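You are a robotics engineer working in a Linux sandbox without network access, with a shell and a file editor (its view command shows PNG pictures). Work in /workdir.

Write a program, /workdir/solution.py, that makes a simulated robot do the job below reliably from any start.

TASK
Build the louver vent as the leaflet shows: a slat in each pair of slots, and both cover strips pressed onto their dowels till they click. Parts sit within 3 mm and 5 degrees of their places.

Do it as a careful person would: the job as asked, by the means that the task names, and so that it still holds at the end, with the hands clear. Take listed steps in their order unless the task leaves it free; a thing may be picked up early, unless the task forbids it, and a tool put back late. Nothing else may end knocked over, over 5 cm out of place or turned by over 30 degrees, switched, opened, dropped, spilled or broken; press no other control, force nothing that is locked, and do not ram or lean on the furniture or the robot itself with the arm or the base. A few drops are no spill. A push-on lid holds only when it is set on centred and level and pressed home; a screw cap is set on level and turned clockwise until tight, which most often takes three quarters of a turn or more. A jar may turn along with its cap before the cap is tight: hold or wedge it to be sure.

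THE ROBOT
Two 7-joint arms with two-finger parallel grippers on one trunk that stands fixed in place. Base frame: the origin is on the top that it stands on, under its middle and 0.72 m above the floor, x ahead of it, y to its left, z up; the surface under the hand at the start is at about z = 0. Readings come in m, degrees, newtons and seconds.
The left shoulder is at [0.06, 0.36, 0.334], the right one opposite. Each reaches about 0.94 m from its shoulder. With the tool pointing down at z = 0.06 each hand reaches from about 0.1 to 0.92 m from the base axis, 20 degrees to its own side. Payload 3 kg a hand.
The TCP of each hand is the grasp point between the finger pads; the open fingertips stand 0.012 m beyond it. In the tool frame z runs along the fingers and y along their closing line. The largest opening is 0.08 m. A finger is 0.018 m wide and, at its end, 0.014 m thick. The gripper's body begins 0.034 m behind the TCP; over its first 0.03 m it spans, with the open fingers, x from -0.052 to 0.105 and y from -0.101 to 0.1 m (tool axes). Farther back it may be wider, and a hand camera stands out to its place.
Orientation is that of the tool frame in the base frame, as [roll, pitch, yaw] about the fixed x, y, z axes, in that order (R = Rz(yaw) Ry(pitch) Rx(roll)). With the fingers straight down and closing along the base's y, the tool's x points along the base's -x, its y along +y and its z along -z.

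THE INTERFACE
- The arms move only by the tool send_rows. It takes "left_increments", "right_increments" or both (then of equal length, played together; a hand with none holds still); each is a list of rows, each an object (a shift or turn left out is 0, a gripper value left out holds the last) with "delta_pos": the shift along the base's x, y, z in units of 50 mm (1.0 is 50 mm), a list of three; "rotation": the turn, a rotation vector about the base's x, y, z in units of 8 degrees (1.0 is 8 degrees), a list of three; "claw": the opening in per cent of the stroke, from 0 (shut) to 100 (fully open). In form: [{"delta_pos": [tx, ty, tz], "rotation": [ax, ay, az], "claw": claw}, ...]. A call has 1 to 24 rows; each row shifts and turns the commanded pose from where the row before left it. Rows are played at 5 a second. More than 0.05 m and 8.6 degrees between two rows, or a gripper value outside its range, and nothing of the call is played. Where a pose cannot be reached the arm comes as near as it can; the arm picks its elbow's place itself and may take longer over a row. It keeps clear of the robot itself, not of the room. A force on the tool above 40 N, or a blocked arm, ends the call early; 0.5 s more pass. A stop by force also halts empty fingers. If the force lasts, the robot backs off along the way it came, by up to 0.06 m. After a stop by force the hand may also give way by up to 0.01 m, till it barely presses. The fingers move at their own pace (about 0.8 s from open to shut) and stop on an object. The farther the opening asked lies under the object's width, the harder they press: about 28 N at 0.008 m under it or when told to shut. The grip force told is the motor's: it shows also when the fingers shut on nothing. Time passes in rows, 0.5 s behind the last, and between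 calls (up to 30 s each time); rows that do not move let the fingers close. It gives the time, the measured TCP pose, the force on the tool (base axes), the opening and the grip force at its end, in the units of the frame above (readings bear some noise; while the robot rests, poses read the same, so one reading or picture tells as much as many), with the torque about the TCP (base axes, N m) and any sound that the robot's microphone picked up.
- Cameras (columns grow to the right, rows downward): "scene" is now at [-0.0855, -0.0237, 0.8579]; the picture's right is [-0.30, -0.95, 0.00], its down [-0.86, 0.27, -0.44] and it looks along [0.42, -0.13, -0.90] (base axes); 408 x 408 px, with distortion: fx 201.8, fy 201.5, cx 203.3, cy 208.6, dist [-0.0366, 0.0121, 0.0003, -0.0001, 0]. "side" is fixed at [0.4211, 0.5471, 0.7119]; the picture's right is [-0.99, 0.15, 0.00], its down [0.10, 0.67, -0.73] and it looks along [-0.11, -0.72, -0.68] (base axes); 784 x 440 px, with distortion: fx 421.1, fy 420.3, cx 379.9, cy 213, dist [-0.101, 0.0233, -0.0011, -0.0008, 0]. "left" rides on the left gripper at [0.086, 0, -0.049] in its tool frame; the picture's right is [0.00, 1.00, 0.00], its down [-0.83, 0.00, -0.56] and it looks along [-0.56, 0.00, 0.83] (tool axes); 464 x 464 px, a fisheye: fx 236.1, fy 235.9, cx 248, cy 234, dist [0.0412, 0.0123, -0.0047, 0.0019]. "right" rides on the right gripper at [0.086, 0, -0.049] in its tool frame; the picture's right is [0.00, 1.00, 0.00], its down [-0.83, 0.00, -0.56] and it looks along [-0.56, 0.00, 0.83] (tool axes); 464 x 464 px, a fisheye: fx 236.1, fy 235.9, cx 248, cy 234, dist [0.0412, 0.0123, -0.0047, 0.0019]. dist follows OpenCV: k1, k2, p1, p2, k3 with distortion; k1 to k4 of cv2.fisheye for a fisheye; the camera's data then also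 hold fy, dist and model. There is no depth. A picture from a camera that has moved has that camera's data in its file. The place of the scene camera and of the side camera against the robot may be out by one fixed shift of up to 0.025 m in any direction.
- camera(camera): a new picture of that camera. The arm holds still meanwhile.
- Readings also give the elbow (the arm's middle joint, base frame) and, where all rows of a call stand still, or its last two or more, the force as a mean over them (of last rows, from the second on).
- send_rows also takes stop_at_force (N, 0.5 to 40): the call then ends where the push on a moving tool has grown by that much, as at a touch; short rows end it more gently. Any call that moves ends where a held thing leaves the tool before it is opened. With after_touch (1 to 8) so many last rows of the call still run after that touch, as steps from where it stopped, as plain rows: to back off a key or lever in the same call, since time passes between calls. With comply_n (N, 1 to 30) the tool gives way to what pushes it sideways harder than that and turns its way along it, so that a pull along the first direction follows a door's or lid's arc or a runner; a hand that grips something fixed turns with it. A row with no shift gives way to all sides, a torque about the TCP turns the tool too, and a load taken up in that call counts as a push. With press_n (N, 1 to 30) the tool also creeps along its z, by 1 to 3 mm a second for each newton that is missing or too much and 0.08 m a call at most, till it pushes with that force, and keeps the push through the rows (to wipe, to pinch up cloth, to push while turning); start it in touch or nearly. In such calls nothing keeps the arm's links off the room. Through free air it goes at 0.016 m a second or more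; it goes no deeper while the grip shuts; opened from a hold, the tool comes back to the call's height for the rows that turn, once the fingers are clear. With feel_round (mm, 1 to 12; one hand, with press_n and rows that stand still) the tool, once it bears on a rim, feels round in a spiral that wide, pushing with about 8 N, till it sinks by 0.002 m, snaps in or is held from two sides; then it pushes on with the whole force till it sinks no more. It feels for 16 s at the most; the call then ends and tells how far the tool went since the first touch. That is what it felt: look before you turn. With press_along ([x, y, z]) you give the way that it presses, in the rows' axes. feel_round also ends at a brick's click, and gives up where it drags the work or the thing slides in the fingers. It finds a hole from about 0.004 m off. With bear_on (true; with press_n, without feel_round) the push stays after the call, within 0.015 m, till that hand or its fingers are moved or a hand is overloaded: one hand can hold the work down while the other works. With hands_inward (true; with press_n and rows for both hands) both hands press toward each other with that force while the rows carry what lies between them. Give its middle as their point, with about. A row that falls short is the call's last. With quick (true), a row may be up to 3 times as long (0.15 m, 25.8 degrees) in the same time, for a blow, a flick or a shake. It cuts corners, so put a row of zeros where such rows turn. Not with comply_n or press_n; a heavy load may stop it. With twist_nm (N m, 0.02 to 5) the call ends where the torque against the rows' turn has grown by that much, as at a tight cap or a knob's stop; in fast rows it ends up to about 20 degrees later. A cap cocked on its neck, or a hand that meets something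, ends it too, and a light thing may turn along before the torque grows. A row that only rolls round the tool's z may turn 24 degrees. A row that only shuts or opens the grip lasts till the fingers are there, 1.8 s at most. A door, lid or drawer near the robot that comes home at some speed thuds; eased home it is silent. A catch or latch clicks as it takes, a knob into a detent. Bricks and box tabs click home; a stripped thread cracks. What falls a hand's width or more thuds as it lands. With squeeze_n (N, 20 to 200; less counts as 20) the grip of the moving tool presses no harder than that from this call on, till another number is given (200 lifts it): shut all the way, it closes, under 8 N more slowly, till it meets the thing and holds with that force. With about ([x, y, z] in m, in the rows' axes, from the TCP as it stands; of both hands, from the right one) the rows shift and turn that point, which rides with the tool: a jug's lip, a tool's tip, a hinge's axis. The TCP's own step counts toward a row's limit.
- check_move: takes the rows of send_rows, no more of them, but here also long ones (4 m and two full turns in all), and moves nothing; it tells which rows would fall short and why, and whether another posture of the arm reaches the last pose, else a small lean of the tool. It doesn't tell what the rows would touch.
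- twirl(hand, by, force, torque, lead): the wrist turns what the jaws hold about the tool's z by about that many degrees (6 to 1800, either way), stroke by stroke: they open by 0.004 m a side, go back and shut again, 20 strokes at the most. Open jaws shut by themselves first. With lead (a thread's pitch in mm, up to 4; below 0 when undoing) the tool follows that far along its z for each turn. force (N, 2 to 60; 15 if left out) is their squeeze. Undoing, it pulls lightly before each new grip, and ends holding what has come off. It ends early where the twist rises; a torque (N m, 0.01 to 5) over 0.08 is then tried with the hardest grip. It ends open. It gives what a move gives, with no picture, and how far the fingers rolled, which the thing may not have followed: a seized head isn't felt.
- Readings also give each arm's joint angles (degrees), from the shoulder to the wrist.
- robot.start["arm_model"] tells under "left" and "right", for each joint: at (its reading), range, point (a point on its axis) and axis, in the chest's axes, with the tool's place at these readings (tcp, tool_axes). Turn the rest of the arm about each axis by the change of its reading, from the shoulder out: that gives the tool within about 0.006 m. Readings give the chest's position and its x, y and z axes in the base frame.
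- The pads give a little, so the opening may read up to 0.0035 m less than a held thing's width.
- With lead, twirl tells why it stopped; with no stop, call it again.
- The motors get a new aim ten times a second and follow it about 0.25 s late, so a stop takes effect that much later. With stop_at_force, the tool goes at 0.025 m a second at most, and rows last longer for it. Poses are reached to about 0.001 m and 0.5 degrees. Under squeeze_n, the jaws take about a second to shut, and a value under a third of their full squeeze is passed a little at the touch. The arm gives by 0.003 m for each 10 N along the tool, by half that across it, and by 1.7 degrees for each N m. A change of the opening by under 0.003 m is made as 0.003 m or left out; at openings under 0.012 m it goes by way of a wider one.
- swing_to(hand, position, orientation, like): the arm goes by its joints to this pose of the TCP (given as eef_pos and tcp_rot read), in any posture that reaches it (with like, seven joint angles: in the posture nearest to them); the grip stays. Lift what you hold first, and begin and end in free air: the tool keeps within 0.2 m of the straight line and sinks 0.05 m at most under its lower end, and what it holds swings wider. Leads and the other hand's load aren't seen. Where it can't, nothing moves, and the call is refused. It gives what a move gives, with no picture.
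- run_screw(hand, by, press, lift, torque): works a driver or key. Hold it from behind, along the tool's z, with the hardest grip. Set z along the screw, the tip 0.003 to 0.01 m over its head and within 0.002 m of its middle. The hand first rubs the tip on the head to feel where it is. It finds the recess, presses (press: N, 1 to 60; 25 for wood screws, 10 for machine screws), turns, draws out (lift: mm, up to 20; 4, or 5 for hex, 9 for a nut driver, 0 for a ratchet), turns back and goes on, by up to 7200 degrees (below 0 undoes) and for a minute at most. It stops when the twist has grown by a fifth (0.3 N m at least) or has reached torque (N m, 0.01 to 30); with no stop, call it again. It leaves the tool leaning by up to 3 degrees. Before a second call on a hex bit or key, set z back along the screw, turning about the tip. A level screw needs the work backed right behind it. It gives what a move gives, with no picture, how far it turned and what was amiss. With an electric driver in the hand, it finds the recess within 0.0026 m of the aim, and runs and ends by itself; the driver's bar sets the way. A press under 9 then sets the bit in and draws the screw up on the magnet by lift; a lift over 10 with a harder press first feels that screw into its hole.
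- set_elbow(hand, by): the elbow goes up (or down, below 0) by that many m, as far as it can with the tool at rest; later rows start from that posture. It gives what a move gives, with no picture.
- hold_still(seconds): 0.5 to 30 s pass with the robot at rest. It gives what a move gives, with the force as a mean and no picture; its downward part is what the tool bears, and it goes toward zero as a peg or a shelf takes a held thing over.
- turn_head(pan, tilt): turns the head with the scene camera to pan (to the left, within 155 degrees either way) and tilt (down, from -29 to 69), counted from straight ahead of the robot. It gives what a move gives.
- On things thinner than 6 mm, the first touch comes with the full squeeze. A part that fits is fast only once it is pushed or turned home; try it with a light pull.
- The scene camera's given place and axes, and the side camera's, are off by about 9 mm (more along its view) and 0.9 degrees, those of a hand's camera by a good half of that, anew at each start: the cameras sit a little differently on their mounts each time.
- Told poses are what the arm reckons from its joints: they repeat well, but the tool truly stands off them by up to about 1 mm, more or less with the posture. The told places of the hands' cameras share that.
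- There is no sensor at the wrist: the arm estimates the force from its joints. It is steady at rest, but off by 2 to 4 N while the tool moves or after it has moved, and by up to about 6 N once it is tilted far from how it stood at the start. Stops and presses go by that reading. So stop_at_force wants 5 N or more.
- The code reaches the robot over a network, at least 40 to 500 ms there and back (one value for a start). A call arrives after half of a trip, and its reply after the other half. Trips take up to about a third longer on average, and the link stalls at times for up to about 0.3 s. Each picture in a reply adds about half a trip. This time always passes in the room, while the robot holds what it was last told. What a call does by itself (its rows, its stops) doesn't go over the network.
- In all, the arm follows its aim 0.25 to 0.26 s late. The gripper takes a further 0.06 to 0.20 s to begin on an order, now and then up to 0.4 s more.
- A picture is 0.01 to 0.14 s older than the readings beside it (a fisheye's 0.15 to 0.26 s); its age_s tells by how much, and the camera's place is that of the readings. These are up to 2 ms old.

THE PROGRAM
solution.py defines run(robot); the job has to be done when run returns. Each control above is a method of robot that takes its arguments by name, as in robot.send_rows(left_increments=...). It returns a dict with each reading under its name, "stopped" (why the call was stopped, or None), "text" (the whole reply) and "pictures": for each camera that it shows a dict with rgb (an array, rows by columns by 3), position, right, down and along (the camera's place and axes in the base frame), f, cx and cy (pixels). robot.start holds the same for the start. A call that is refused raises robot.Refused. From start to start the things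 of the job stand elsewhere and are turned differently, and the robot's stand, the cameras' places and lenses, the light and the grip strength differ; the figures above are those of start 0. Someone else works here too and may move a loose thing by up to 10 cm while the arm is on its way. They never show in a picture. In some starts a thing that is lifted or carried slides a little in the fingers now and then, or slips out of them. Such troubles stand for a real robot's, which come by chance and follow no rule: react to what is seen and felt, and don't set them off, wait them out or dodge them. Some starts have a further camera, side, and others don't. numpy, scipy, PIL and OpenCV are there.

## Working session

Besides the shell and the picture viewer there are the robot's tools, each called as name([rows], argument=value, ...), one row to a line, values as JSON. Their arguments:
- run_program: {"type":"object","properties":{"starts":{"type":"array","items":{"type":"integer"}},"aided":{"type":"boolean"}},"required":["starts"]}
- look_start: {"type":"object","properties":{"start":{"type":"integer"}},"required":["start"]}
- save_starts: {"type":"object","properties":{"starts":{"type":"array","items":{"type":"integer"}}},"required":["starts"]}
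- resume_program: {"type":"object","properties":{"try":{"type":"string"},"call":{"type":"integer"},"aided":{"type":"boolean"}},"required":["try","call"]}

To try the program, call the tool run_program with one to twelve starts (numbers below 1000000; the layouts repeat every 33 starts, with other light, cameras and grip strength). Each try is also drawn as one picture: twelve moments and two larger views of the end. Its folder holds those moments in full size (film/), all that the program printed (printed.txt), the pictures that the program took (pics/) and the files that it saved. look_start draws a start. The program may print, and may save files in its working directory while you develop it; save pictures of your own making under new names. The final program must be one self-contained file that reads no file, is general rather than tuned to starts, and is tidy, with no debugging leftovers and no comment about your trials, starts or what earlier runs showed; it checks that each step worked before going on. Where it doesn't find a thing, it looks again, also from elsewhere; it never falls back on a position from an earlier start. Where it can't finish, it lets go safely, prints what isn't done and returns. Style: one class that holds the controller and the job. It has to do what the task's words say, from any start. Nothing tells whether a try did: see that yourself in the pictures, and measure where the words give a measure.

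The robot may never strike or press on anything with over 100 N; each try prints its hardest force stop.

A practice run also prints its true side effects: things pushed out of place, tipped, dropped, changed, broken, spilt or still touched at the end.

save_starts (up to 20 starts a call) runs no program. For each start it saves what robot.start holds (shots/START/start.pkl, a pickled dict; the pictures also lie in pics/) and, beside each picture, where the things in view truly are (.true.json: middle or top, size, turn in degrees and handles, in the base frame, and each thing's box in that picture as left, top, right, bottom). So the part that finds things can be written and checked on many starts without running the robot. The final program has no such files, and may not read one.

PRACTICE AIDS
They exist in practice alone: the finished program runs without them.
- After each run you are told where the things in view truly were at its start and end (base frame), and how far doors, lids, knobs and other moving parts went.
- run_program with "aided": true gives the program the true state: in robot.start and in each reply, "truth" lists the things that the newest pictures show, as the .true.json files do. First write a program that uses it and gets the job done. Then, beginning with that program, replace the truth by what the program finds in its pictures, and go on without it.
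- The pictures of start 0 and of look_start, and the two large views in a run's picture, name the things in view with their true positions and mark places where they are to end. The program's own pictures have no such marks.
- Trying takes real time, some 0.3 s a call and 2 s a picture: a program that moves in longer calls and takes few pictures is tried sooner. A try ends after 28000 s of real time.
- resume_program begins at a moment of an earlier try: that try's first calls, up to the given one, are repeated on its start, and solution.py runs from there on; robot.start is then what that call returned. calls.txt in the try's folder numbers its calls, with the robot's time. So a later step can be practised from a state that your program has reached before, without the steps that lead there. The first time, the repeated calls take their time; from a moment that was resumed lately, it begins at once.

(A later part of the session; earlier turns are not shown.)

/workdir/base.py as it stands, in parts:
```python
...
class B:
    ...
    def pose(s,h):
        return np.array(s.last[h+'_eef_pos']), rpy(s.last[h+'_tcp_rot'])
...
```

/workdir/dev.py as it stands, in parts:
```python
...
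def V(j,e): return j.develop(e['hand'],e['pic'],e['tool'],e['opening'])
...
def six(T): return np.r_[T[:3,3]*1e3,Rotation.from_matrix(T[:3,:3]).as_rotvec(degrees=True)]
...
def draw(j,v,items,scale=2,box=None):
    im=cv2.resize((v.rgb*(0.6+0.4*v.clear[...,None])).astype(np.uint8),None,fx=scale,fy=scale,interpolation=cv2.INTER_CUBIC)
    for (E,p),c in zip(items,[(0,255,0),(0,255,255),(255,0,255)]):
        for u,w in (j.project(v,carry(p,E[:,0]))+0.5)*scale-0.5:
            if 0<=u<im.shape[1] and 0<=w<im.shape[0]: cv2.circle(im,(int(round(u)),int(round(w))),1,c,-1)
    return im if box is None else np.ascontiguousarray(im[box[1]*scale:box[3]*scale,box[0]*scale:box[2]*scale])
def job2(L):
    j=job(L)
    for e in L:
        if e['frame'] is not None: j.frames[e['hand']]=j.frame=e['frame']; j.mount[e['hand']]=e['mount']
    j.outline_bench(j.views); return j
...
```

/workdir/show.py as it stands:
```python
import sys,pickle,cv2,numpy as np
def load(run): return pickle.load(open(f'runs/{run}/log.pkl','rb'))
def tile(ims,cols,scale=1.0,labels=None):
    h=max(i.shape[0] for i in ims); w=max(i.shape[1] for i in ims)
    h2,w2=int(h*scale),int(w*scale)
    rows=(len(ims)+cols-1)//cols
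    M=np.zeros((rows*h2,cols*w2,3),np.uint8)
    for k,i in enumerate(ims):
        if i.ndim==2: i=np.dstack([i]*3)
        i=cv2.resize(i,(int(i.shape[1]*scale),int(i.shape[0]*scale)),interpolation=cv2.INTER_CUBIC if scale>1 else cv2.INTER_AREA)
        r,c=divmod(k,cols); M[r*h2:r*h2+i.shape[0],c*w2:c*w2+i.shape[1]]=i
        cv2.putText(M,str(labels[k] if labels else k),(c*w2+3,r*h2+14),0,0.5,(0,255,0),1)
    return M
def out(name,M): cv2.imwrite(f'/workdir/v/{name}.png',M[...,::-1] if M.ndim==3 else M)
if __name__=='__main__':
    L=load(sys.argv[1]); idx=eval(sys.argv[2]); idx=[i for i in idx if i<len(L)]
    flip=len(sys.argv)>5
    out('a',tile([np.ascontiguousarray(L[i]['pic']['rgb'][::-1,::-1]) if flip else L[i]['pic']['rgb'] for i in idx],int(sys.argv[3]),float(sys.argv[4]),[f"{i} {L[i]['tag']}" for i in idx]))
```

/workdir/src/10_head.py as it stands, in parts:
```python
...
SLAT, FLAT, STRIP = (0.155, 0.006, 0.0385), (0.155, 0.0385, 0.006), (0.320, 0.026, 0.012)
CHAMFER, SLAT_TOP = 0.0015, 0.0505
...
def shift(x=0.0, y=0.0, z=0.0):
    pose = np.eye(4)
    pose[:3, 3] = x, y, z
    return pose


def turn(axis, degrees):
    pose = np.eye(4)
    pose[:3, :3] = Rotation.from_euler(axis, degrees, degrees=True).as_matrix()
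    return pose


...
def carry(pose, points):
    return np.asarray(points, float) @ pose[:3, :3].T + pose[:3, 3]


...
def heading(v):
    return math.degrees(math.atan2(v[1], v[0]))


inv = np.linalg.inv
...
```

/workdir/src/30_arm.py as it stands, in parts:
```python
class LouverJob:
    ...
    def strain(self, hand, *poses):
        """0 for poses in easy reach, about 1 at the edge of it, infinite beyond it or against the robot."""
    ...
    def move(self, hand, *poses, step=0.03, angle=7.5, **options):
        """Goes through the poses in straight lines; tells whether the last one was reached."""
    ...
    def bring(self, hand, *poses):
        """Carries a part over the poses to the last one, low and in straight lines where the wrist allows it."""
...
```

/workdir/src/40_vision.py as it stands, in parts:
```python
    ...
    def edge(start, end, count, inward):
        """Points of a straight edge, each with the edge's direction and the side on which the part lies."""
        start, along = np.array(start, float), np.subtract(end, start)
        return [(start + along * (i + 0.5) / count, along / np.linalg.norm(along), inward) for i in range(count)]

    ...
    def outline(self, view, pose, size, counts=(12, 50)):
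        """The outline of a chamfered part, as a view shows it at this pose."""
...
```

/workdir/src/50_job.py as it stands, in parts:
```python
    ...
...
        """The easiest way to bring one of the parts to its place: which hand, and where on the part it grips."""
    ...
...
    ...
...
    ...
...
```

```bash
                       (top @ shift(0, s * (y_out + 0.012), 0.016), (2 * x_out + 0.048, 0.024, 0.02)),
                       (top @ shift(s * (x_out + 0.012), 0, 0.016), (0.024, 2 * y_out, 0.02))]
            blocks += [(top @ shift(x, s * DOWEL_Y, FRAME_TOP - DOWEL_TOP), (0.006, 0.006, 0.011)) for x in (-DOWEL_X, DOWEL_X)]
        blocks += [(self.home(self.frame, slot), SLAT) for slot in range(SLOTS) if slot not in self.empty]
        blocks += [(at_height(groove, 0.024), (0.1, 0.04, 0.024)) for groove in self.grooves]
        blocks += [(slat, SLAT) for slat in self.slats] + [(strip, STRIP) for strip in self.strips + self.covers]
        points = np.concatenate([block(pose, size) for pose, size in blocks if pose is not spared])
        return points[np.linalg.norm(points - centre, axis=1) < 0.26]

    @staticmethod
    def clearance(tool, size, points):
        """The least gap between the points and the hand, as that comes in along its z and shuts on a part."""
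        x, y, z = carry(inv(tool), points).T
        boxes = [(-0.034, 0.034, -1, 0.101, -0.034), (-0.052, 0.105, -1, 0.03, -0.034)]
        boxes += [(-0.009, 0.009, size[1] / 2 + 0.003, OPENING[size] / 2 + thickness, reach)
                  for thickness, reach in ((0.0145, FINGERTIP - 0.002), (0.022, -0.006), (0.029, -0.016))]
        return min(np.max([left - x, x - right, inner - np.abs(y), np.abs(y) - outer, z - reach], axis=0).min()
                   for left, right, inner, outer, reach in boxes)

    # ---------------------------------------------------------------- taking a part

    def choose(self, parts, size, places):
        """The easiest way to bring one of the parts to its place: which hand, and where on the part it grips."""
        options, best = [], SimpleNamespace(cost=math.inf)
        for part, hand, (rank, grip) in itertools.product(parts, self.frames, GRIPS[size]):
            for (extra, place), flip in itertools.product(places(hand, grip, part), (0, 180)):
                grasp = part @ turn("z", flip) @ inv(grip)
                misses = [apart(pose, grasp) for tried, pose in self.barred if tried == hand]
                distance, rotation = apart(grasp @ grip, place)
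                cost = rank + extra + 2 * distance + rotation / 150 + 0.2 * (hand in self.parked)
                cost += 2 * sum(distance < 0.006 and rotation < 5 for distance, rotation in misses)
                options.append(SimpleNamespace(cost=cost, hand=hand, part=part, size=size, grip=grip, grasp=grasp, place=place))
        for option in sorted(options, key=lambda item: item.cost):
            if option.cost >= best.cost:
                break
            for pose in (option.grasp, option.place @ inv(option.grip)):
                if option.cost < best.cost:
                    option.cost += self.strain(option.hand, pose, at_height(pose, max(pose[2, 3], SWING)))
            if option.cost < best.cost and size != SLAT:
                gap = self.clearance(option.grasp, size, self.obstacles(option.part[:3, 3], option.part))
                option.cost += max(0.003 - gap, 0) * 400 if gap > -0.001 else math.inf
            if option.cost < best.cost:
                best = option
        return best if best.cost < math.inf else None

    def holds(self, hand, size):
        return abs(self.opening(hand) - size[1] + 0.001) < 0.003

    def fetch(self, plan, locate):
        """Goes over the planned part, measures it and takes it; tells whether it is held."""
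        hand, size, back = plan.hand, plan.size, -plan.part[:3, 2]
        self.grip(hand, OPENING[size])
        if self.travel(hand, shift(*HOVER[size] * back) @ plan.grasp):
            part = locate(self.look(hand), plan.grasp @ plan.grip)
            if part is None:
                return False
            plan.grasp = part @ inv(plan.grip)
            if self.take(hand, plan.grasp, size, back):
                return True
        self.barred.append((hand, plan.grasp))
        return False

    def take(self, hand, grasp, size, back):
        """Comes down on a part, shuts the fingers and lifts it; lets go again if it is not held."""
        if not self.move(hand, shift(*HOVER[size] * back) @ grasp, shift(*0.025 * back) @ grasp, step=0.02):
            return False
        self.settle(hand, shift(*0.021 * back) @ grasp, 0.001)
        self.move(hand, shift(*-0.021 * back) @ self.aim[hand], step=0.005, stop_at_force=10)
        if apart(self.tool(hand), grasp)[0] < 0.003:
            self.grip(hand, 0)
            if self.holds(hand, size):
                self.move(hand, shift(*0.02 * back) @ self.aim[hand], step=0.01)
                return True
            self.grip(hand, OPENING[size])
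        self.move(hand, shift(*0.03 * back) @ self.aim[hand], step=0.015)
        return False

    def measure_held(self, view, size, grip):
        """How a part sits in the fingers; one that is held off its middle may have swung down."""
        def measure(pose):
            for doubt in ((0.002, 0.0005, 0.003, 0.3, 0.7 + 50 * abs(grip[0, 3]), 0.4), (0.001, 0.0003, 0.002, 0.2, 0.7, 0.2)):
                edges, channel = (self.strip_edges(), LIGHT) if size == STRIP else (self.outline(view, pose, size), BROWN)
                fit = self.fit([view], edges, channel, pose, doubt)
                pose = fit.pose
            return fit

        fit = measure(view.tool @ grip)
        if fit.met < 0.7 and size != SLAT:
            slides = itertools.product((0, 0.005), np.array([0, 6, 12, 20]) * -np.sign(grip[0, 3]))
            fit = max((measure(view.tool @ turn("y", pitch) @ grip @ shift(z=z)) for z, pitch in slides), key=lambda f: f.met)
        return fit

    def measure_frame(self, view):
        for cover in self.covers:
            self.hide_part(view, cover, STRIP)
        fit = self.fit([view], self.frame_edges(), LIGHT, self.frames[view.hand], (0.0015, 0.0015, 0.001, 0.25, 0.25, 0.3))
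        return fit.pose if fit.met > 0.5 else self.frames[view.hand]

    def hide_part(self, view, pose, size):
        cuts = np.linspace(-size[0] / 2, size[0] / 2, 13)
        for ends in zip(cuts, cuts[1:]):
            self.hide(view, carry(pose, list(itertools.product(ends, (-size[1] / 2, size[1] / 2), (0, size[2])))))

    def present(self, plan, stage):
        """Shows the held part at stage(grip) until a picture confirms how it sits in the fingers; gives that picture."""
        for _ in range(4):
            view = self.holds(plan.hand, plan.size) and self.look(plan.hand)
            if not self.holds(plan.hand, plan.size):
                break
            fit, before = self.measure_held(view, plan.size, plan.grip), plan.grip
            if fit.met > 0.35:
                plan.grip = inv(view.tool) @ fit.pose
                distance, rotation = apart(plan.grip, before)
                if distance < 0.006 and rotation < 3:
                    self.hide_part(view, fit.pose, plan.size)
                    return view
            self.move(plan.hand, stage(plan.grip) @ shift(0, *self.chance.uniform(-0.003, 0, 2)) @ inv(plan.grip), step=0.01)
        return None

    def give_up_part(self, plan):
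        """Lays a part that is still held back where it came from, and notes where to look for it."""
        if self.opening(plan.hand) > 0.003:
            grasp = plan.grasp
            if self.bring(plan.hand, raised(grasp, 0.03)):
                self.move(plan.hand, grasp, step=0.005, stop_at_force=8)
            self.grip(plan.hand, OPENING[plan.size])
        self.lost = (self.tool(plan.hand) @ plan.grip)[:3, 3]

    # ---------------------------------------------------------------- a part that has got away

    def look_round(self, centre):
        """Pictures of a place from above and from three sides."""
        ahead, views = shift(*centre[:2]) @ turn("z", heading(self.away())), []
        beyond = max((centre - self.frame[:3, 3]) @ self.away(), 0)
        poses = [ahead @ shift(0.06 - beyond + x, y, z) @ DOWN @ turn("y", 20)
                 for x, y, z in ((0, 0, 0.22), (0, 0.11, 0.17), (-0.11, 0, 0.17), (0, -0.11, 0.17))]
        hand = min(self.frames, key=lambda h: sum(min(self.strain(h, pose), 3) for pose in poses) + (h in self.parked))
        for pose in poses:
            if self.strain(hand, pose) < math.inf and self.travel(hand, pose):
                views.append(self.look(hand))
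        return views

    def slot_of(self, flat):
        """The slot that a slat at this pose sits in, or None."""
        for slot in range(SLOTS):
            local = inv(self.home(self.frame, slot) @ shift(z=SLAT[2] / 2)) @ flat @ shift(z=FLAT[2] / 2)
            if (np.abs(local[:3, 3]) < (0.006, 0.004, 0.009)).all() and abs(local[1, 2]) > 0.95 and abs(local[0, 0]) > 0.99:
                return slot
        return None

    def find_stray(self, size, centre):
        """The pose of a slat or strip that lies astray near a centre, or None."""
        views, score = self.look_round(centre), functools.partial(self.lying_score, size)
        if len(views) < 2:
            return None
        seeds = [place @ DOWN for z in (0.008, 0.028, 0.048)
                 for _, place in self.search(views[:1], (*centre[:2], z), 0.17, 0.002, range(0, 180, 3), score, 0.1, (0.03, 0.008))[:5]]
        if size == FLAT:
            seeds += [self.home(self.frame, slot) @ shift(0, -SLAT[1] / 2, SLAT[2] / 2) @ turn("x", -90) for slot in self.empty]
        for likeness, pose in sorted((self.climb(views, size, seed) for seed in seeds), key=lambda item: -item[0]):
            placed = self.slot_of(pose) not in (None, *self.empty) if size == FLAT else any(apart(pose, c)[0] < 0.02 for c in self.covers)
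            if likeness > 0.25 and not placed:
                return pose
        return None

    def locate_stray(self, size, view, expected):
        fit = self.fit([view], self.outline(view, expected, size), BROWN if size == FLAT else LIGHT, expected, (0.001, 0.001, 0.0002, 0.1, 0.1, 0.5))
        return fit.pose if fit.met > 0.4 else expected

    def meetings(self, giver, grip, _):
        """Where a hand can offer a slat that it holds by the edges, with one edge toward the other hand."""
        lean = turn("x", -45 * np.sign(self.arm[giver].shoulder[1]))
        return [(0, shift(0.32, 0, 0.16) @ lean @ turn("z", flip) @ DOWN) for flip in (0, 180)]

    def hand_over(self, plan):
        """Passes a slat that is held by its edges to the other hand, which takes it by its faces; gives the new plan."""
        giver, taker = plan.hand, self.other(plan.hand)
        if not self.bring(giver, plan.place @ inv(plan.grip)) or not self.present(plan, lambda _: plan.place):
            return None
        flat = self.tool(giver) @ plan.grip @ shift(z=FLAT[2] / 2)
        along, down = -np.sign(plan.grip[0, 3]) * flat[:3, 0], -np.sign(flat[2, 1]) * flat[:3, 1]
        slat, grip = rigid([along, np.cross(down, along), down], flat[:3, 3] - SLAT[2] / 2 * down), GRIPS[SLAT][3][1]
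        grasp = slat @ inv(grip)
        self.grip(taker, OPENING[SLAT])
        if self.swing(taker, shift(*-0.12 * down) @ grasp) and self.move(taker, shift(*-0.03 * down) @ grasp):
            if self.move(taker, grasp, step=0.005, stop_at_force=8):
                self.grip(taker, 0)
        if self.holds(taker, SLAT):
            self.grip(giver, 0.056)
            self.move(giver, self.aim[giver] @ shift(z=-0.03), self.aim[giver] @ shift(z=-0.12))
            places = [(cost + self.strain(taker, place @ inv(grip)), place) for cost, place in self.slat_places(taker, grip, None)]
            groove = next(groove for groove in self.grooves if all(apart(groove, slat)[0] > 0.02 for slat in self.slats))
            return SimpleNamespace(hand=taker, size=SLAT, grip=grip, grasp=groove @ inv(grip), place=min(places, key=lambda item: item[0])[1])
        self.grip(taker, OPENING[SLAT])
        self.move(taker, shift(*-0.1 * down) @ self.aim[taker])
        return None

    def recover_slat(self):
        """Picks up the slat that got away; gives the plan for it, or None."""
        flat = self.find_stray(FLAT, self.lost)
        self.lost = None
        if flat is None:
            self.slats = []
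            return None
        if self.slot_of(flat) is not None:
            self.empty.remove(self.slot_of(flat))
            return None
        self.lost = flat[:3, 3]
        plan = self.choose([flat], FLAT, self.meetings)
        if plan is None or not self.fetch(plan, functools.partial(self.locate_stray, FLAT)):
            return None
        self.lost = None
        passed = self.hand_over(plan)
        if passed is None:
            self.give_up_part(plan)
        return passed

    # ---------------------------------------------------------------- the slats

    @staticmethod
    def home(frame, slot):
        return frame @ shift(HOME_X - slot * SLOT_PITCH, 0, HOME_Z) @ turn("y", 45) @ turn("z", 90) @ DOWN @ shift(z=-SLAT[2] / 2)

    def mouth(self, frame, tilt, side):
        """A slat that leans by tilt, with its lower edge just inside the mouths of the next pair of slots."""
        edge = frame @ shift(FIRST_MOUTH - self.empty[0] * SLOT_PITCH - 0.0039, 0, FRAME_TOP - 0.0047)
        return edge @ turn("y", tilt) @ turn("z", 90 * side) @ DOWN @ shift(z=-SLAT[2])

    def lean(self, grip, side, taken=None):
        """The most that a slat can lean at its slots before the hand's body nears the frame or a standing slat."""
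        tops = [carry(slat, np.linspace((-0.08, 0, 0), (0.08, 0, 0), 9)) for slat in self.slats if slat is not taken]
        for tilt in range(32, 14, -1):
            tool = self.mouth(self.frame, tilt, side) @ inv(grip)
            x, y, z = carry(inv(tool), np.reshape(tops, (-1, 3))).T
            struck = ((np.abs(x - 0.025) < 0.085) & (np.abs(y) < 0.106) & (z < -0.028)).any()
            if carry(tool, BODY_POINTS)[:, 2].min() > FRAME_TOP + 0.003 and not struck:
                break
        return tilt

    def slat_places(self, _, grip, slat):
        tilts = {side: self.lean(grip, side, slat) for side in (-1, 1)}
        return [(max(30 - tilt, 0) / 8, self.mouth(self.frame, tilt, side)) for side, tilt in tilts.items()]

    def locate_slat(self, view, expected):
        """The standing slat at an expected place, measured; if it is not there, the list of slats is dropped."""
        angles = heading(expected[:, 0]) + np.arange(-9, 10, 1.5)
        for _, place in self.search([view], expected[:3, 3], 0.02, 0.001, angles, self.slat_score, 0.6, (0.13, 0.025)):
            pose = place @ turn("x", 180)
            fit = self.fit([view], self.outline(view, pose, SLAT), WOOD, pose, (0.002, 0.001, 0.0002, 0.05, 0.05, 1))
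            if fit.met > 0.35:
                return shift(*fit.pose[:2, 3], SLAT_TOP) @ turn("z", heading(fit.pose[:, 0])) @ turn("x", 180)
        self.slats = []
        return None

    def fetch_slat(self):
        """Takes a slat from a stand; gives the plan for it, or None."""
        if not self.search_again(lambda: self.slats, self.list_slats):
            raise GiveUp("no further slat was found")
        plan = self.choose(self.slats, SLAT, self.slat_places)
        if plan is None:
            self.slats = []
        elif self.fetch(plan, self.locate_slat):
            self.slats = [slat for slat in self.slats if slat is not plan.part]
            return plan
        return None

    def slat_stage(self, hand, side, grip):
        """Where a slat is looked at: above its slots, with its near end in front of the plain top of the rail."""
        eye = carry(inv(grip), self.mount[hand][:3, 3])
        behind = max(eye[0] + (SLAT[0] / 2 - eye[0]) * (SLAT[2] + 0.02 - eye[2]) / (z - eye[2]) for z in (0, SLAT[2]))
        mouth = self.mouth(self.frame, self.lean(grip, side), side)
        return shift(*-0.012 * self.frame[:3, 0]) @ mouth @ shift(np.clip(behind, 0.075, 0.096) - behind, 0, -0.027)

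    def insert_slat(self, plan):
        """Sets the held slat's edge into the mouths and lets it slide home; tells whether it was let go there."""
        hand, side = plan.hand, np.sign(plan.place[:3, 0] @ -self.frame[:3, 1])
        stage = functools.partial(self.slat_stage, hand, side)
        for _ in range(4):
            goal = stage(plan.grip) @ inv(plan.grip)
            origin, end = (carry(inv(self.frame), pose[:3, 3])[0] for pose in (self.aim[hand], goal))
            entry = shift(*(math.copysign(0.21, origin) - end) * self.frame[:3, 0]) @ goal
            if not self.bring(hand, *[entry] * (abs(origin) > 0.21 and self.strain(hand, entry) < math.inf), goal):
                break
            view = self.present(plan, stage)
            if view is None:
                break
            mouth = self.mouth(self.measure_frame(view), self.lean(plan.grip, side), side)
            self.settle(hand, mouth @ shift(z=-0.012) @ inv(plan.grip))
            inward, above = mouth[:3, 2], self.aim[hand]
            if self.holds(hand, SLAT) and self.move(hand, shift(*0.014 * inward) @ above, step=0.004) and self.entered(plan):
                self.grip(hand, 0.012)
                self.send(hand, [{}])
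                self.move(hand, shift(*-0.01 * inward) @ above, step=0.01)
                return True
            self.move(hand, shift(*-0.015 * inward) @ above, step=0.01)
        return False

    def entered(self, plan):
        """Whether both ends went in: a slat with one end on a rail has been turned in the fingers."""
        view = self.look(plan.hand)
        held = view.tool @ plan.grip
        edges = self.outline(view, held, SLAT)
        fit = self.fit([view], edges[edges[:, 2, 0] >= 0], BROWN, held, (0.0001, 0.0003, 0.001, 0.2, 3, 0.2))
        return True

    def slat_height(self, view, slot):
        """How far up its slots a slat stands, or None if they hold none."""
        home, lifts = self.home(self.measure_frame(view), slot), np.arange(-0.001, 0.009, 0.00025)
        face = self.project(view, carry(home, np.linspace((-0.055, -0.003, 0.016), (0.055, -0.003, 0.016), 20)))[None]
        if np.mean(self.sample(view.red, face) > 0.5) > 0.2:
            return None
        poses = np.array([home @ shift(z=-lift) for lift in lifts])
        edges = np.array(self.edge((-0.06, 0.003, CHAMFER), (0.06, 0.003, CHAMFER), 30, (0, -1, 0)))
        halves = self.contrast(view, poses, edges, 1.2).reshape(len(lifts), 2, -1).mean(axis=2)
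        return lifts[halves.argmax(axis=0)].max() if halves.max(axis=0).min() > 0.25 else None

    def slat_is_home(self, hand):
        """Looks down on the newest slat, and pushes it along its slots if it has stopped short."""
        slot, tilted = self.empty[0], self.aim[hand]
        over = shift(*-0.04 * self.frame[:3, 0]) @ at_height(tilted, SWING)
        for _ in range(3):
            self.move(hand, raised(self.aim[hand], 0.02), over)
            height = self.slat_height(self.look(hand), slot)
            if height is None or height < 0.0015:
                break
            top = self.home(self.frames[hand], slot)
            push = rigid([tilted[:3, 0] * (1, 1, 0), tilted[:3, 1] * (1, 1, 0), (0, 0, -1)], (*top[:2, 3], FRAME_TOP + FINGERTIP))
            self.grip(hand, 0)
            if self.strain(hand, push) < math.inf and self.move(hand, raised(push, 0.04), shift(*-0.014 * top[:3, 2]) @ push):
                self.move(hand, push, step=0.003, stop_at_force=10)
        if height is None:
            self.lost = self.home(self.frame, slot)[:3, 3]
        return height is not None

    def build_slats(self):
        for _ in range(SLOTS + 20):
            plan = self.fetch_slat() if self.lost is None else self.recover_slat()
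            if plan and not self.insert_slat(plan):
                self.give_up_part(plan)
            elif plan and self.slat_is_home(plan.hand):
                self.empty.pop(0)
            if not self.empty:
                return
        raise GiveUp("a slat would not go in")

    # ---------------------------------------------------------------- the cover strips

    @staticmethod
    def seat(frame, rail, flip):
        return frame @ shift(0, rail * DOWEL_Y, FRAME_TOP + STRIP[2]) @ turn("z", flip) @ DOWN

    def locate_strip(self, view, expected):
        """The strip on the bench at an expected place, measured; if it is not there, the list of strips is dropped."""
        angles = heading(expected[:, 0]) + np.arange(-6, 7)
        for _, place in self.search([view], expected[:3, 3], 0.025, 0.002, angles, self.strip_score, 0.3, (0.3, 0.024)):
            fit = self.fit([view], self.strip_edges(), LIGHT, place @ turn("x", 180), (0.004, 0.002, 0.0005, 0.1, 0.1, 1))
            if fit.met > 0.6:
                return shift(*fit.pose[:2, 3], STRIP[2]) @ turn("z", heading(fit.pose[:, 0])) @ turn("x", 180)
        self.strips = []
        return None

    def fetch_strip(self, rail):
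        """Takes a strip, first of all one that got away; gives the plan for it, or None."""
        stray = None if self.lost is None else self.find_stray(STRIP, self.lost)
        self.lost = None if stray is None else stray[:3, 3]
        if stray is None and not self.search_again(lambda: self.strips, self.list_strips):
            raise GiveUp("no further cover strip was found")
        parts, locate = (self.strips, self.locate_strip) if stray is None else ([stray], functools.partial(self.locate_stray, STRIP))
        plan = self.choose(parts, STRIP, lambda *_: [(0, self.seat(self.frame, rail, flip)) for flip in (0, 180)])
        if plan is None:
            self.strips = []
        elif self.fetch(plan, locate):
            self.strips, self.lost = [strip for strip in self.strips if strip is not plan.part], None
            return plan
        return None

    def set_strip(self, plan, rail):
        """Lowers the held strip over both dowels and lets it go; gives its seat, or None."""
        hand, flip = plan.hand, 180 * (plan.place[:3, 0] @ self.frame[:3, 0] > 0)
        stage = shift(*-0.035 * rail * self.frame[:3, 1]) @ raised(plan.place, 0.022)
        for _ in range(5):
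            view = self.bring(hand, stage @ inv(plan.grip)) and self.present(plan, lambda _: stage)
            if not view:
                break
            seat = self.seat(self.measure_frame(view), rail, flip)
            tool = seat @ inv(plan.grip)
            self.move(hand, raised(tool, 0.022), step=0.015)
            self.settle(hand, raised(tool, 0.015), 0.0003)
            above = self.aim[hand]
            if self.holds(hand, STRIP):
                self.move(hand, raised(above, -0.0155), step=0.003, stop_at_force=12)
            if self.holds(hand, STRIP) and self.tool(hand)[2, 3] < tool[2, 3] + 0.003:
                self.grip(hand, 0.034)
                self.move(hand, raised(above, 0.01), step=0.01)
                return seat
            self.move(hand, raised(above, 0.01), step=0.005)
        return None

    def press_strip(self, hand, seat):
        """Presses a strip down with shut fingertips until it clicks."""
        self.grip(hand, 0)
        self.heard = ""
        for along in (0, 0.1, -0.1):
            touch = seat @ shift(along, 0, -FINGERTIP)
            self.move(hand, raised(touch, 0.012), raised(touch, 0.004), step=0.02)
            self.send(hand, [{}] * 10, press_n=29)
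            self.aim[hand] = self.tool(hand)
            self.move(hand, raised(touch, 0.012), step=0.01)
            if "snap" in self.heard or "click" in self.heard:
                return True
        self.lost = seat[:3, 3]
        return False

    def build_strips(self):
        far = round(self.away() @ self.frame[:3, 1])
        for rail in (far, -far):
            for _ in range(8):
                plan = self.fetch_strip(rail)
                seat = plan and self.set_strip(plan, rail)
                if plan and seat is None:
                    self.give_up_part(plan)
                elif plan and self.press_strip(plan.hand, seat):
                    self.covers.append(seat)
                    break
            else:
                raise GiveUp("a cover strip would not go on")

    # ---------------------------------------------------------------- the job

    def run(self):
        try:
            views = self.survey()
            self.find_frame(views)
            for hand in HANDS:
                self.calibrate(hand)
            if not self.frames:
                raise GiveUp("the frame could not be measured")
            self.outline_bench(views)
            self.list_slats(views)
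            self.list_strips(views)
            self.build_slats()
            self.build_strips()
        except GiveUp as reason:
            print(f"Not finished, {reason}: {len(self.empty)} slats and {2 - len(self.covers)} cover strips are not in place.")
        for hand in HANDS:
            self.park(hand)


def run(robot):
    LouverJob(robot).run()
'''
open(p,'w').write(s)
E
cat > src/90_dev.py <<'E'


# ======================= DEV ONLY =======================
def run(robot):
    import pickle, traceback, sys, random
    log, events, trail, flags = [], [], [], []
    rnd = random.Random(str(robot.start['pictures']['left']['rgb'][::50, ::50].sum()) + str(CFG.get('seed')))
    class Dev(LouverJob):
        fuse = None; drops = 0; offset = 0
        def look(self, hand):
            self.send(hand, [{}])
            r = self.robot.camera(camera=hand)
            tag = sys._getframe(1).f_code.co_name
            tag = sys._getframe(2).f_code.co_name if tag == '<listcomp>' else tag
            log.append(dict(tag=tag, hand=hand, pic=r['pictures'][hand], tool=self.tool(hand), truth=r.get('truth'), opening=self.opening(hand),
                            state={k: v for k, v in self.state.items() if k not in ('pictures', 'truth', 'arm_model')}, mount=self.mount[hand].copy(),
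                            frame=self.frames.get(hand), fits=[],
                            world={k: list(getattr(self, k)) for k in ('empty', 'slats', 'strips', 'grooves', 'covers')}, lost=self.lost))
            events.append(f"{self.state['clock']:.1f} look#{len(log)-1} {tag} {hand}")
            return self.develop(hand, r['pictures'][hand], self.tool(hand), self.opening(hand))
        def fit(self, views, edges, channel, pose, doubt, mount_doubt=(0, 0)):
            f = super().fit(views, edges, channel, pose, doubt, mount_doubt)
            log[-1]['fits'].append((edges.astype(np.float32), pose, f.pose, f.met))
            d = inv(pose) @ f.pose
            if len(log[-1]['fits']) < 4: events.append(f"      fit n={len(edges)} met={f.met:.2f} {np.round(d[:3,3]*1e3,1)} {np.round(Rotation.from_matrix(d[:3,:3]).as_rotvec(degrees=True),1)}")
            return f
        def note(self, r):
            super().note(r)
            fr = sys._getframe(1); names = []
            while fr and len(names) < 4:
                if fr.f_code.co_name not in ('send', 'note', 'wrapped') and fr.f_code.co_name not in names: names.append(fr.f_code.co_name)
                fr = fr.f_back
            extra = [l[:200] for l in r['text'].split('\n') if l.startswith(('heard', 'stopped')) or 'short' in l or 'out of reach' in l]
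            h = self.last
            events.append(f"{r['clock']:.1f} {'<'.join(names[:3])} {h[0]} {np.round(np.array(r[h+'_eef_pos'])*1e3,1).tolist()} {r[h+'_tcp_rot']} F={r[h+'_contact_force']} o={r[h+'_opening']} q={np.round(r[h+'_joint angles']).astype(int).tolist()} {extra or ''}")
            if 'left the tool' in str(r['stopped']): flag('SLIP')
            if 'passed its limit' in str(r['stopped']): flag('HIT ' + '<'.join(names[:3]))
            if r.get('truth'): trail.append((r['clock'], r['truth']))
        def send(self, hand, rows, **o):
            self.last = hand
            if self.fuse is not None and any('delta_pos' in r for r in rows):
                if len(rows) > self.fuse:
                    rows = [dict(r) for r in rows[:self.fuse + 3]]; rows[self.fuse]['claw'] = (self.opening(hand) + 0.02) / 0.0008
                    self.fuse = None; self.drops += 1
                    super().send(hand, rows, **o); events.append('!! forced drop')
                    super().send(hand, [{}, {}, {'claw': 0}]); self.state['stopped'] = 'forced'
                    return
                self.fuse -= len(rows)
            super().send(hand, rows, **o)
        def swing(self, hand, pose):
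            self.last = hand; ok = super().swing(hand, pose)
            if not ok: flag(f"swing failed {hand} {np.round(pose[:3,3],3)}")
            return ok
        def insert_slat(self, plan):
            fresh = hasattr(plan, 'part')
            if fresh and rnd.random() < CFG.get('slat', 0): self.fuse = rnd.randrange(0, CFG.get('span', 22))
            self.offset = rnd.choice((-0.004, 0.004)) if rnd.random() < CFG.get('miss', 0) else 0
            try: return super().insert_slat(plan)
            finally: self.fuse = None
        def measure_frame(self, view):
            f = super().measure_frame(view); off, self.offset = self.offset, 0
            if off: events.append(f'!! forced miss {off}')
            return f @ shift(y=off)
        def set_strip(self, plan, rail):
            if rnd.random() < CFG.get('strip', 0): self.fuse = rnd.randrange(0, 20)
            try: return super().set_strip(plan, rail)
            finally: self.fuse = None
        def climb(self, views, size, pose):
            r = super().climb(views, size, pose); log[-1].setdefault('climbs', []).append((pose, *r)); return r
        def find_stray(self, size, centre):
            p = super().find_stray(size, centre); log[-1]['stray'] = (size, centre, p)
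            flag(f"stray#{len(log)-1}" + (' none' if p is None else ''), p is None); return p
    def flag(text, show=True):
        events.append('!! ' + text)
        if show: flags.append(f"{job.state['clock']:.0f}s {text}")
    def watch(name, bad):
        f = getattr(Dev, name)
        def wrapped(self, *a, **k):
            r = f(self, *a, **k)
            if bad(r): flag(name + ' x')
            return r
        setattr(Dev, name, wrapped)
    for name in ('take', 'entered', 'slat_is_home', 'press_strip', 'travel'): watch(name, lambda r: not r)
    for name in ('locate_slat', 'locate_strip', 'choose', 'hand_over'): watch(name, lambda r: r is None)
    job = Dev(robot)
    if CFG.get('skip'):
        job.empty = []; job.build_slats = lambda: None
    try: job.run()
    except Exception: traceback.print_exc(file=sys.stdout)
    if log: log[0]['start'] = robot.start; log[0]['trail'] = trail
    pickle.dump(log, open('log.pkl', 'wb')); open('events.txt', 'w').write('\n'.join(events) + '\n')
    print('empty', job.empty, 'covers', len(job.covers), 'forced', job.drops, '; '.join(flags[:8]))
E
cat > build.sh <<'E'
#!/bin/bash
cd /workdir; cat src/10_head.py src/30_arm.py src/40_vision.py src/50_job.py > final.py
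if [ "$1" = final ]; then cp final.py solution.py; else cat final.py src/90_dev.py > solution.py; echo "CFG = dict($1)" >> solution.py; fi
python3 -m py_compile solution.py && wc -l final.py; python3 -m pyflakes final.py 2>/dev/null
E
./build.sh 'slat=0.6'
cat > t1.py <<'E'
exec(open('dev.py').read())
L=load('016_start7'); j=job2(L); j.list_slats(j.views); j.list_strips(j.views)
t=time.time(); p=j.choose(j.slats,SLAT,j.slat_places); print(p.cost,p.hand,p.part[:3,3],time.time()-t)
t=time.time(); p=j.choose(j.strips,STRIP,lambda *_:[(0,j.seat(j.frame,1,f)) for f in (0,180)]); print(p.cost,p.hand,p.part[:3,3],time.time()-t)
flat=shift(0.446,-0.071,0.042)@turn('z',0)@DOWN
t=time.time(); p=j.choose([flat],FLAT,j.meetings); print(p.cost,p.hand,six(p.grasp),six(p.place),time.time()-t)
print(j.home(j.frame,0)@shift(0,-SLAT[1]/2,SLAT[2]/2)@turn('x',-90), j.slot_of(j.home(j.frame,3)@shift(0,-SLAT[1]/2,SLAT[2]/2)@turn('x',-90)))
print([j.slat_height(V(j,e),e['seated']) for e in L if e['tag']=='slat_is_home'],[j.slat_height(V(j,e),e['seated']+1) for e in L if e['tag']=='slat_is_home'])
E
python3 t1.py
```

```text
1130 final.py
0.5048807710626906 left [ 0.46 -0.22  0.05] 0.15961718559265137
1.1453422509533056 right [0.28 0.41 0.01] 0.0741431713104248
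0.7705856458922887 right [496.  -71.   48.8   0.  180.    0. ] [320.     0.   160.     0.   166.3   68.88] 0.039302825927734375
[[-1.    0.   -0.    0.44]
 [-0.   -0.71  0.71 -0.04]
 [ 0.    0.71  0.71  0.02]
 [ 0.    0.    0.    1.  ]] 3
[np.float64(0.00875), np.float64(0.00825), np.float64(0.008), np.float64(0.007750000000000001), np.float64(0.007750000000000001), np.float64(0.007750000000000001), np.float64(0.008), np.float64(0.008)] [None, None, None, None, None, None, None, None]
```

```bash
cd /workdir; python3 - <<'E'
p='src/50_job.py'; s=open(p).read()
s=s.replace('shift(0, -SLAT[1] / 2, SLAT[2] / 2) @ turn("x", -90)','shift(0, SLAT[1] / 2, SLAT[2] / 2) @ turn("x", 90)')
s=s.replace('np.linspace((-0.055, -0.003, 0.016), (0.055, -0.003, 0.016), 20)','np.linspace((-0.055, 0.003, 0.016), (0.055, 0.003, 0.016), 20)')
s=s.replace('self.edge((-0.06, 0.003, CHAMFER), (0.06, 0.003, CHAMFER), 30, (0, -1, 0))','self.edge((-0.06, -0.003, CHAMFER), (0.06, -0.003, CHAMFER), 30, (0, 1, 0))')
open(p,'w').write(s)
E
cat > t1.py <<'E'
exec(open('dev.py').read())
for r in ('016_start7','016_start13','016_start28','016_start1'):
    L=load(r); j=job2(L)
    f=lambda h:'-' if h is None else round(float(h)*1e3,1)
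    print([f(j.slat_height(V(j,e),e['seated'])) for e in L if e['tag']=='slat_is_home'],[f(j.slat_height(V(j,e),e['seated']+1)) for e in L if e['tag']=='slat_is_home'])
E
python3 t1.py; ./build.sh 'slat=0.6'
```

```text
[4.2, 0.2, 0.2, 0.2, 0.2, 0.2, 0.0, 0.2] ['-', '-', '-', '-', '-', '-', '-', '-']
[5.2, 0.8, 0.2, 0.2, 0.2, 0.5, 0.0, -0.2, 0.0] ['-', '-', '-', '-', '-', '-', '-', '-', 8.8]
[0.2, 0.0, 0.2, 0.0, 0.2, 0.2, 0.0, 0.0, 3.5] ['-', '-', '-', '-', '-', '-', '-', '-', '-']
[0.2, 0.0, 0.2, 0.0, 0.2, 0.0, 0.0, 0.0, 0.0] ['-', '-', '-', '-', '-', '-', '-', '-', 8.5]
1130 final.py
```

run_program(starts=[3,1], aided=true)

```text
start 3: the program ran to its end; ended at 70 s after 62 calls; force stops 0; side effects: none; picture: runs/017_start3/film.png
truly, at the start (base frame, m): louver slat middle [0.384, 0.471, 0.031], turned -108.0 degrees; louver slat middle [0.372, 0.433, 0.031], turned -108.0 degrees; louver slat middle [0.36, 0.395, 0.031], turned -108.0 degrees; louver slat middle [0.348, 0.357, 0.031], turned -108.0 degrees; louver slat middle [0.459, -0.213, 0.031], turned -90.0 degrees; louver slat middle [0.459, -0.253, 0.031], turned -90.0 degrees; louver slat middle [0.458, -0.293, 0.031], turned -90.0 degrees; louver slat middle [0.458, -0.333, 0.031], turned -90.0 degrees; louver slat middle [0.458, -0.373, 0.031], turned -90.0 degrees; cover strip middle [0.141, 0.124, 0.006], turned -92.0 degrees; cover strip middle [0.264, 0.09, 0.006], turned -81.0 degrees; leaflet middle [0.696, 0.084, 0.133], turned -89.0 degrees; slat stand middle [0.458, -0.293, 0.012], turned 0.0 degrees; folding rule middle [0.73, -0.4, 0.017], turned -80.0 degrees; louver frame middle [0.445, 0.07, 0.023], turned -90.0 degrees; slat stand middle [0.366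, 0.414, 0.012], turned -18.0 degrees
truly, at the end (base frame, m): louver slat middle [0.384, 0.471, 0.031], turned -108.0 degrees; louver slat middle [0.372, 0.433, 0.031], turned -108.0 degrees; louver slat middle [0.36, 0.395, 0.031], turned -108.0 degrees; louver slat middle [0.348, 0.357, 0.031], turned -108.0 degrees; louver slat middle [0.444, -0.146, 0.012], turned -90.0 degrees; louver slat middle [0.459, -0.253, 0.031], turned -90.0 degrees; louver slat middle [0.458, -0.293, 0.031], turned -90.0 degrees; louver slat middle [0.458, -0.333, 0.031], turned -90.0 degrees; louver slat middle [0.458, -0.373, 0.031], turned -90.0 degrees; cover strip middle [0.141, 0.124, 0.006], turned -92.0 degrees; cover strip middle [0.264, 0.09, 0.006], turned -81.0 degrees; slat stand middle [0.458, -0.293, 0.012], turned 0.0 degrees; folding rule middle [0.73, -0.4, 0.017], turned -80.0 degrees; louver frame middle [0.445, 0.07, 0.023], turned -90.0 degrees; leaflet middle [0.696, 0.084, 0.133], turned -89.0 degrees
Traceback (most recent call last):
  File "solution.py", line 1218, in run
    try: job.run()
         ~~~~~~~^^
  File "solution.py", line 1121, in run
    self.build_slats()
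    ~~~~~~~~~~~~~~~~^^
  File "solution.py", line 1017, in build_slats
    plan = self.fetch_slat() if self.lost is None else self.recover_slat()
                                                       ~~~~~~~~~~~~~~~~~^^
  File "solution.py", line 880, in recover_slat
    flat = self.find_stray(FLAT, self.lost)
  File "solution.py", line 1201, in find_stray
    p = super().find_stray(size, centre); log[-1]['stray'] = (size, centre, p)
  File "solution.py", line 837, in find_stray
    for _, place in self.search(views[:1], (*centre[:2], z), 0.17, 0.002, range(0, 180, 3), score, 0.1, (0.03, 0.008))[:5]]
                    ~~~~~~~~~~~^^^^^^^^^^^^^^^^^^^^^^^^^^^^^^^^^^^^^^^^^^^^^^^^^^^^^^^^^^^^^^^^^^^^^^^^^^^^^^^^^^^^^^^
  File "solution.py", line 404, in search
    scores = score(patch)
  File "solution.py", line 459, in lying_score
    steps += [step(*(patch(0.004, y, s * (x + gap)) for gap in (-0.01, 0.008))) for s in (-1, 1)]
              ~~~~^^^^^^^^^^^^^^^^^^^^^^^^^^^^^^^^^^^^^^^^^^^^^^^^^^^^^^^^^^^^^
  File "solution.py", line 454, in step
    return np.minimum(np.abs(inner.light - outer.light) + np.abs(inner.brown - outer.brown) + outer.red - inner.red, 0.6)
                             ~~~~~~~~~~~~^~~~~~~~~~~~~
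ValueError: operands could not be broadcast together with shapes (171,165) (171,156) 
empty [0, 1, 2, 3, 4, 5, 6, 7, 8] covers 0 forced 1

start 1: the program ran to its end; ended at 150 s after 108 calls; force stops 0; side effects: none; picture: runs/017_start1/film.png
truly, at the start (base frame, m): louver slat middle [0.462, 0.498, 0.031], turned -88.0 degrees; louver slat middle [0.463, 0.458, 0.031], turned -88.0 degrees; louver slat middle [0.464, 0.418, 0.031], turned -88.0 degrees; louver slat middle [0.465, 0.378, 0.031], turned -88.0 degrees; louver slat middle [0.32, -0.186, 0.031], turned -91.0 degrees; louver slat middle [0.319, -0.226, 0.031], turned -91.0 degrees; louver slat middle [0.319, -0.266, 0.031], turned -91.0 degrees; louver slat middle [0.318, -0.306, 0.031], turned -91.0 degrees; louver slat middle [0.317, -0.346, 0.031], turned -91.0 degrees; cover strip middle [0.157, -0.021, 0.006], turned -77.0 degrees; cover strip middle [0.249, 0.073, 0.006], turned -85.0 degrees; leaflet middle [0.692, 0.199, 0.133], turned -90.0 degrees; slat stand middle [0.464, 0.438, 0.012], turned 2.0 degrees; louver frame middle [0.445, 0.07, 0.023], turned -90.0 degrees; folding rule middle [0.73, -0.4, 0.017], turned -80.0 degrees; slat stand middle [0.319, -0.266, 0.012], turned -1.0 degrees
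truly, at the end (base frame, m): louver slat middle [0.462, 0.498, 0.031], turned -88.0 degrees; louver slat middle [0.463, 0.458, 0.031], turned -88.0 degrees; louver slat middle [0.464, 0.418, 0.031], turned -88.0 degrees; louver slat middle [0.465, 0.378, 0.031], turned -88.0 degrees; louver slat middle [0.445, -0.042, 0.02], turned -90.0 degrees; louver slat middle [0.445, -0.014, 0.02], turned -90.0 degrees; louver slat middle [0.445, -0.007, 0.042], turned -91.0 degrees; louver slat middle [0.318, -0.306, 0.031], turned -91.0 degrees; louver slat middle [0.317, -0.346, 0.031], turned -91.0 degrees; cover strip middle [0.157, -0.021, 0.006], turned -77.0 degrees; cover strip middle [0.249, 0.073, 0.006], turned -85.0 degrees; louver frame middle [0.445, 0.07, 0.023], turned -90.0 degrees; slat stand middle [0.319, -0.266, 0.012], turned -1.0 degrees; leaflet middle [0.692, 0.199, 0.133], turned -90.0 degrees
Traceback (most recent call last):
  File "solution.py", line 1218, in run
    try: job.run()
         ~~~~~~~^^
  File "solution.py", line 1121, in run
    self.build_slats()
    ~~~~~~~~~~~~~~~~^^
  File "solution.py", line 1018, in build_slats
    if plan and not self.insert_slat(plan):
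                    ~~~~~~~~~~~~~~~~^^^^^^
  File "solution.py", line 1188, in insert_slat
    try: return super().insert_slat(plan)
                ~~~~~~~~~~~~~~~~~~~^^^^^^
  File "solution.py", line 962, in insert_slat
    if not self.bring(hand, *[entry] * (abs(origin) > 0.21 and self.strain(hand, entry) < math.inf), goal):
                             ~~~~~~~~^~~~~~~~~~~~~~~~~~~~~~~~~~~~~~~~~~~~~~~~~~~~~~~~~~~~~~~~~~~~~~
TypeError: can't multiply sequence by non-int of type 'numpy.bool'
empty [2, 3, 4, 5, 6, 7, 8] covers 0 forced 1
```

```bash
cd /workdir; python3 - <<'E'
p='src/50_job.py'; s=open(p).read()
s=s.replace('score, 0.1, (0.03, 0.008))[:5]]','score, 0.1, (0.85 * size[0], 0.008))[:5]]')
old=s[s.index('        for _ in range(4):\n            goal = stage(plan.grip)'):s.index('            if view is None:\n                break\n            mouth')]
s=s.replace(old,'''        goal = stage(plan.grip) @ inv(plan.grip)
        origin, end = (carry(inv(self.frame), pose[:3, 3])[0] for pose in (self.aim[hand], goal))
        entry = shift(*(math.copysign(0.21, origin) - end) * self.frame[:3, 0]) @ goal
        path = [entry, goal] if abs(origin) > 0.21 and self.strain(hand, entry) < math.inf else [goal]
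        if not self.bring(hand, *path):
            return False
        for _ in range(4):
            view = self.present(plan, stage)
''')
s=s.replace('''            self.move(hand, shift(*-0.015 * inward) @ above, step=0.01)
        return False
''','''            self.move(hand, shift(*-0.01 * inward) @ above, stage(plan.grip) @ inv(plan.grip), step=0.01)
        return False
''')
open(p,'w').write(s)
E
cat >> dev.py <<'E'
def restore(j,e):
    for k,v in e['world'].items(): setattr(j,k,list(v))
def desc(p,size=None):
    size=size or FLAT
    c=carry(p,(0,0,size[2]/2))*1e3
    return f"[{c[0]:.1f},{c[1]:.1f},{c[2]:.1f}] yaw{(heading(p[:,0])+90)%180-90:.1f} pitch{math.degrees(math.asin(p[2,0])):.1f} roll{math.degrees(math.asin(p[2,1])):.1f}"
def tdesc(e,p,name):
    T=[t for t in e['truth'] if t['name']==name]
    t=min(T,key=lambda t:np.linalg.norm(np.array(t['centre'])-p)); return f"{np.round(np.array(t['centre'])*1e3).astype(int).tolist()} yaw{t['yaw']} tilt{t['tilt']} z{np.round(np.array(t['foot_top_z'])*1e3).astype(int).tolist()}"
E
cat > t1.py <<'E'
exec(open('dev.py').read())
L=load('017_start3'); j=job2(L); idx=[i for i,e in enumerate(L) if e['tag']=='look_round']; e=L[idx[-1]]; restore(j,e)
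vs=[V(j,L[i]) for i in idx]; j.look_round=lambda c:vs
C=[]; oc=j.climb
def cl(*a): r=oc(*a); C.append(r); return r
j.climb=cl; t=time.time(); p=j.find_stray(FLAT,e['lost']); print(time.time()-t,desc(p),tdesc(e,p[:3,3],'louver slat'))
for s,q in sorted(C,key=lambda x:-x[0])[:8]: print(round(s,2),desc(q))
pl=j.choose([p],FLAT,j.meetings); print(pl and (pl.cost,pl.hand,six(pl.grasp)))
out('a',tile([draw(j,v,[(j.outline(v,p,FLAT),p)],2,(100,20,400,320)) for v in vs],4,0.6))
E
python3 t1.py
```

```text
4.475908279418945 [443.7,-147.7,12.8] yaw-0.1 pitch0.3 roll40.1 [444, -146, 12] yaw-90.0 tilt56 z[-1, 25]
0.32 [443.7,-147.7,12.8] yaw-0.1 pitch0.3 roll40.1
0.32 [443.6,-147.7,13.0] yaw-0.1 pitch-0.1 roll39.4
0.32 [443.8,-147.6,12.8] yaw-0.2 pitch0.4 roll40.3
0.32 [443.6,-147.6,12.8] yaw-0.0 pitch-0.0 roll39.4
0.28 [459.1,-291.0,20.3] yaw-0.2 pitch-0.7 roll68.1
0.27 [456.3,-291.1,33.8] yaw4.6 pitch-6.7 roll83.0
0.27 [459.5,-291.2,19.5] yaw0.0 pitch-3.0 roll67.1
0.14 [462.3,-305.2,17.1] yaw6.0 pitch-6.7 roll32.0
None
```

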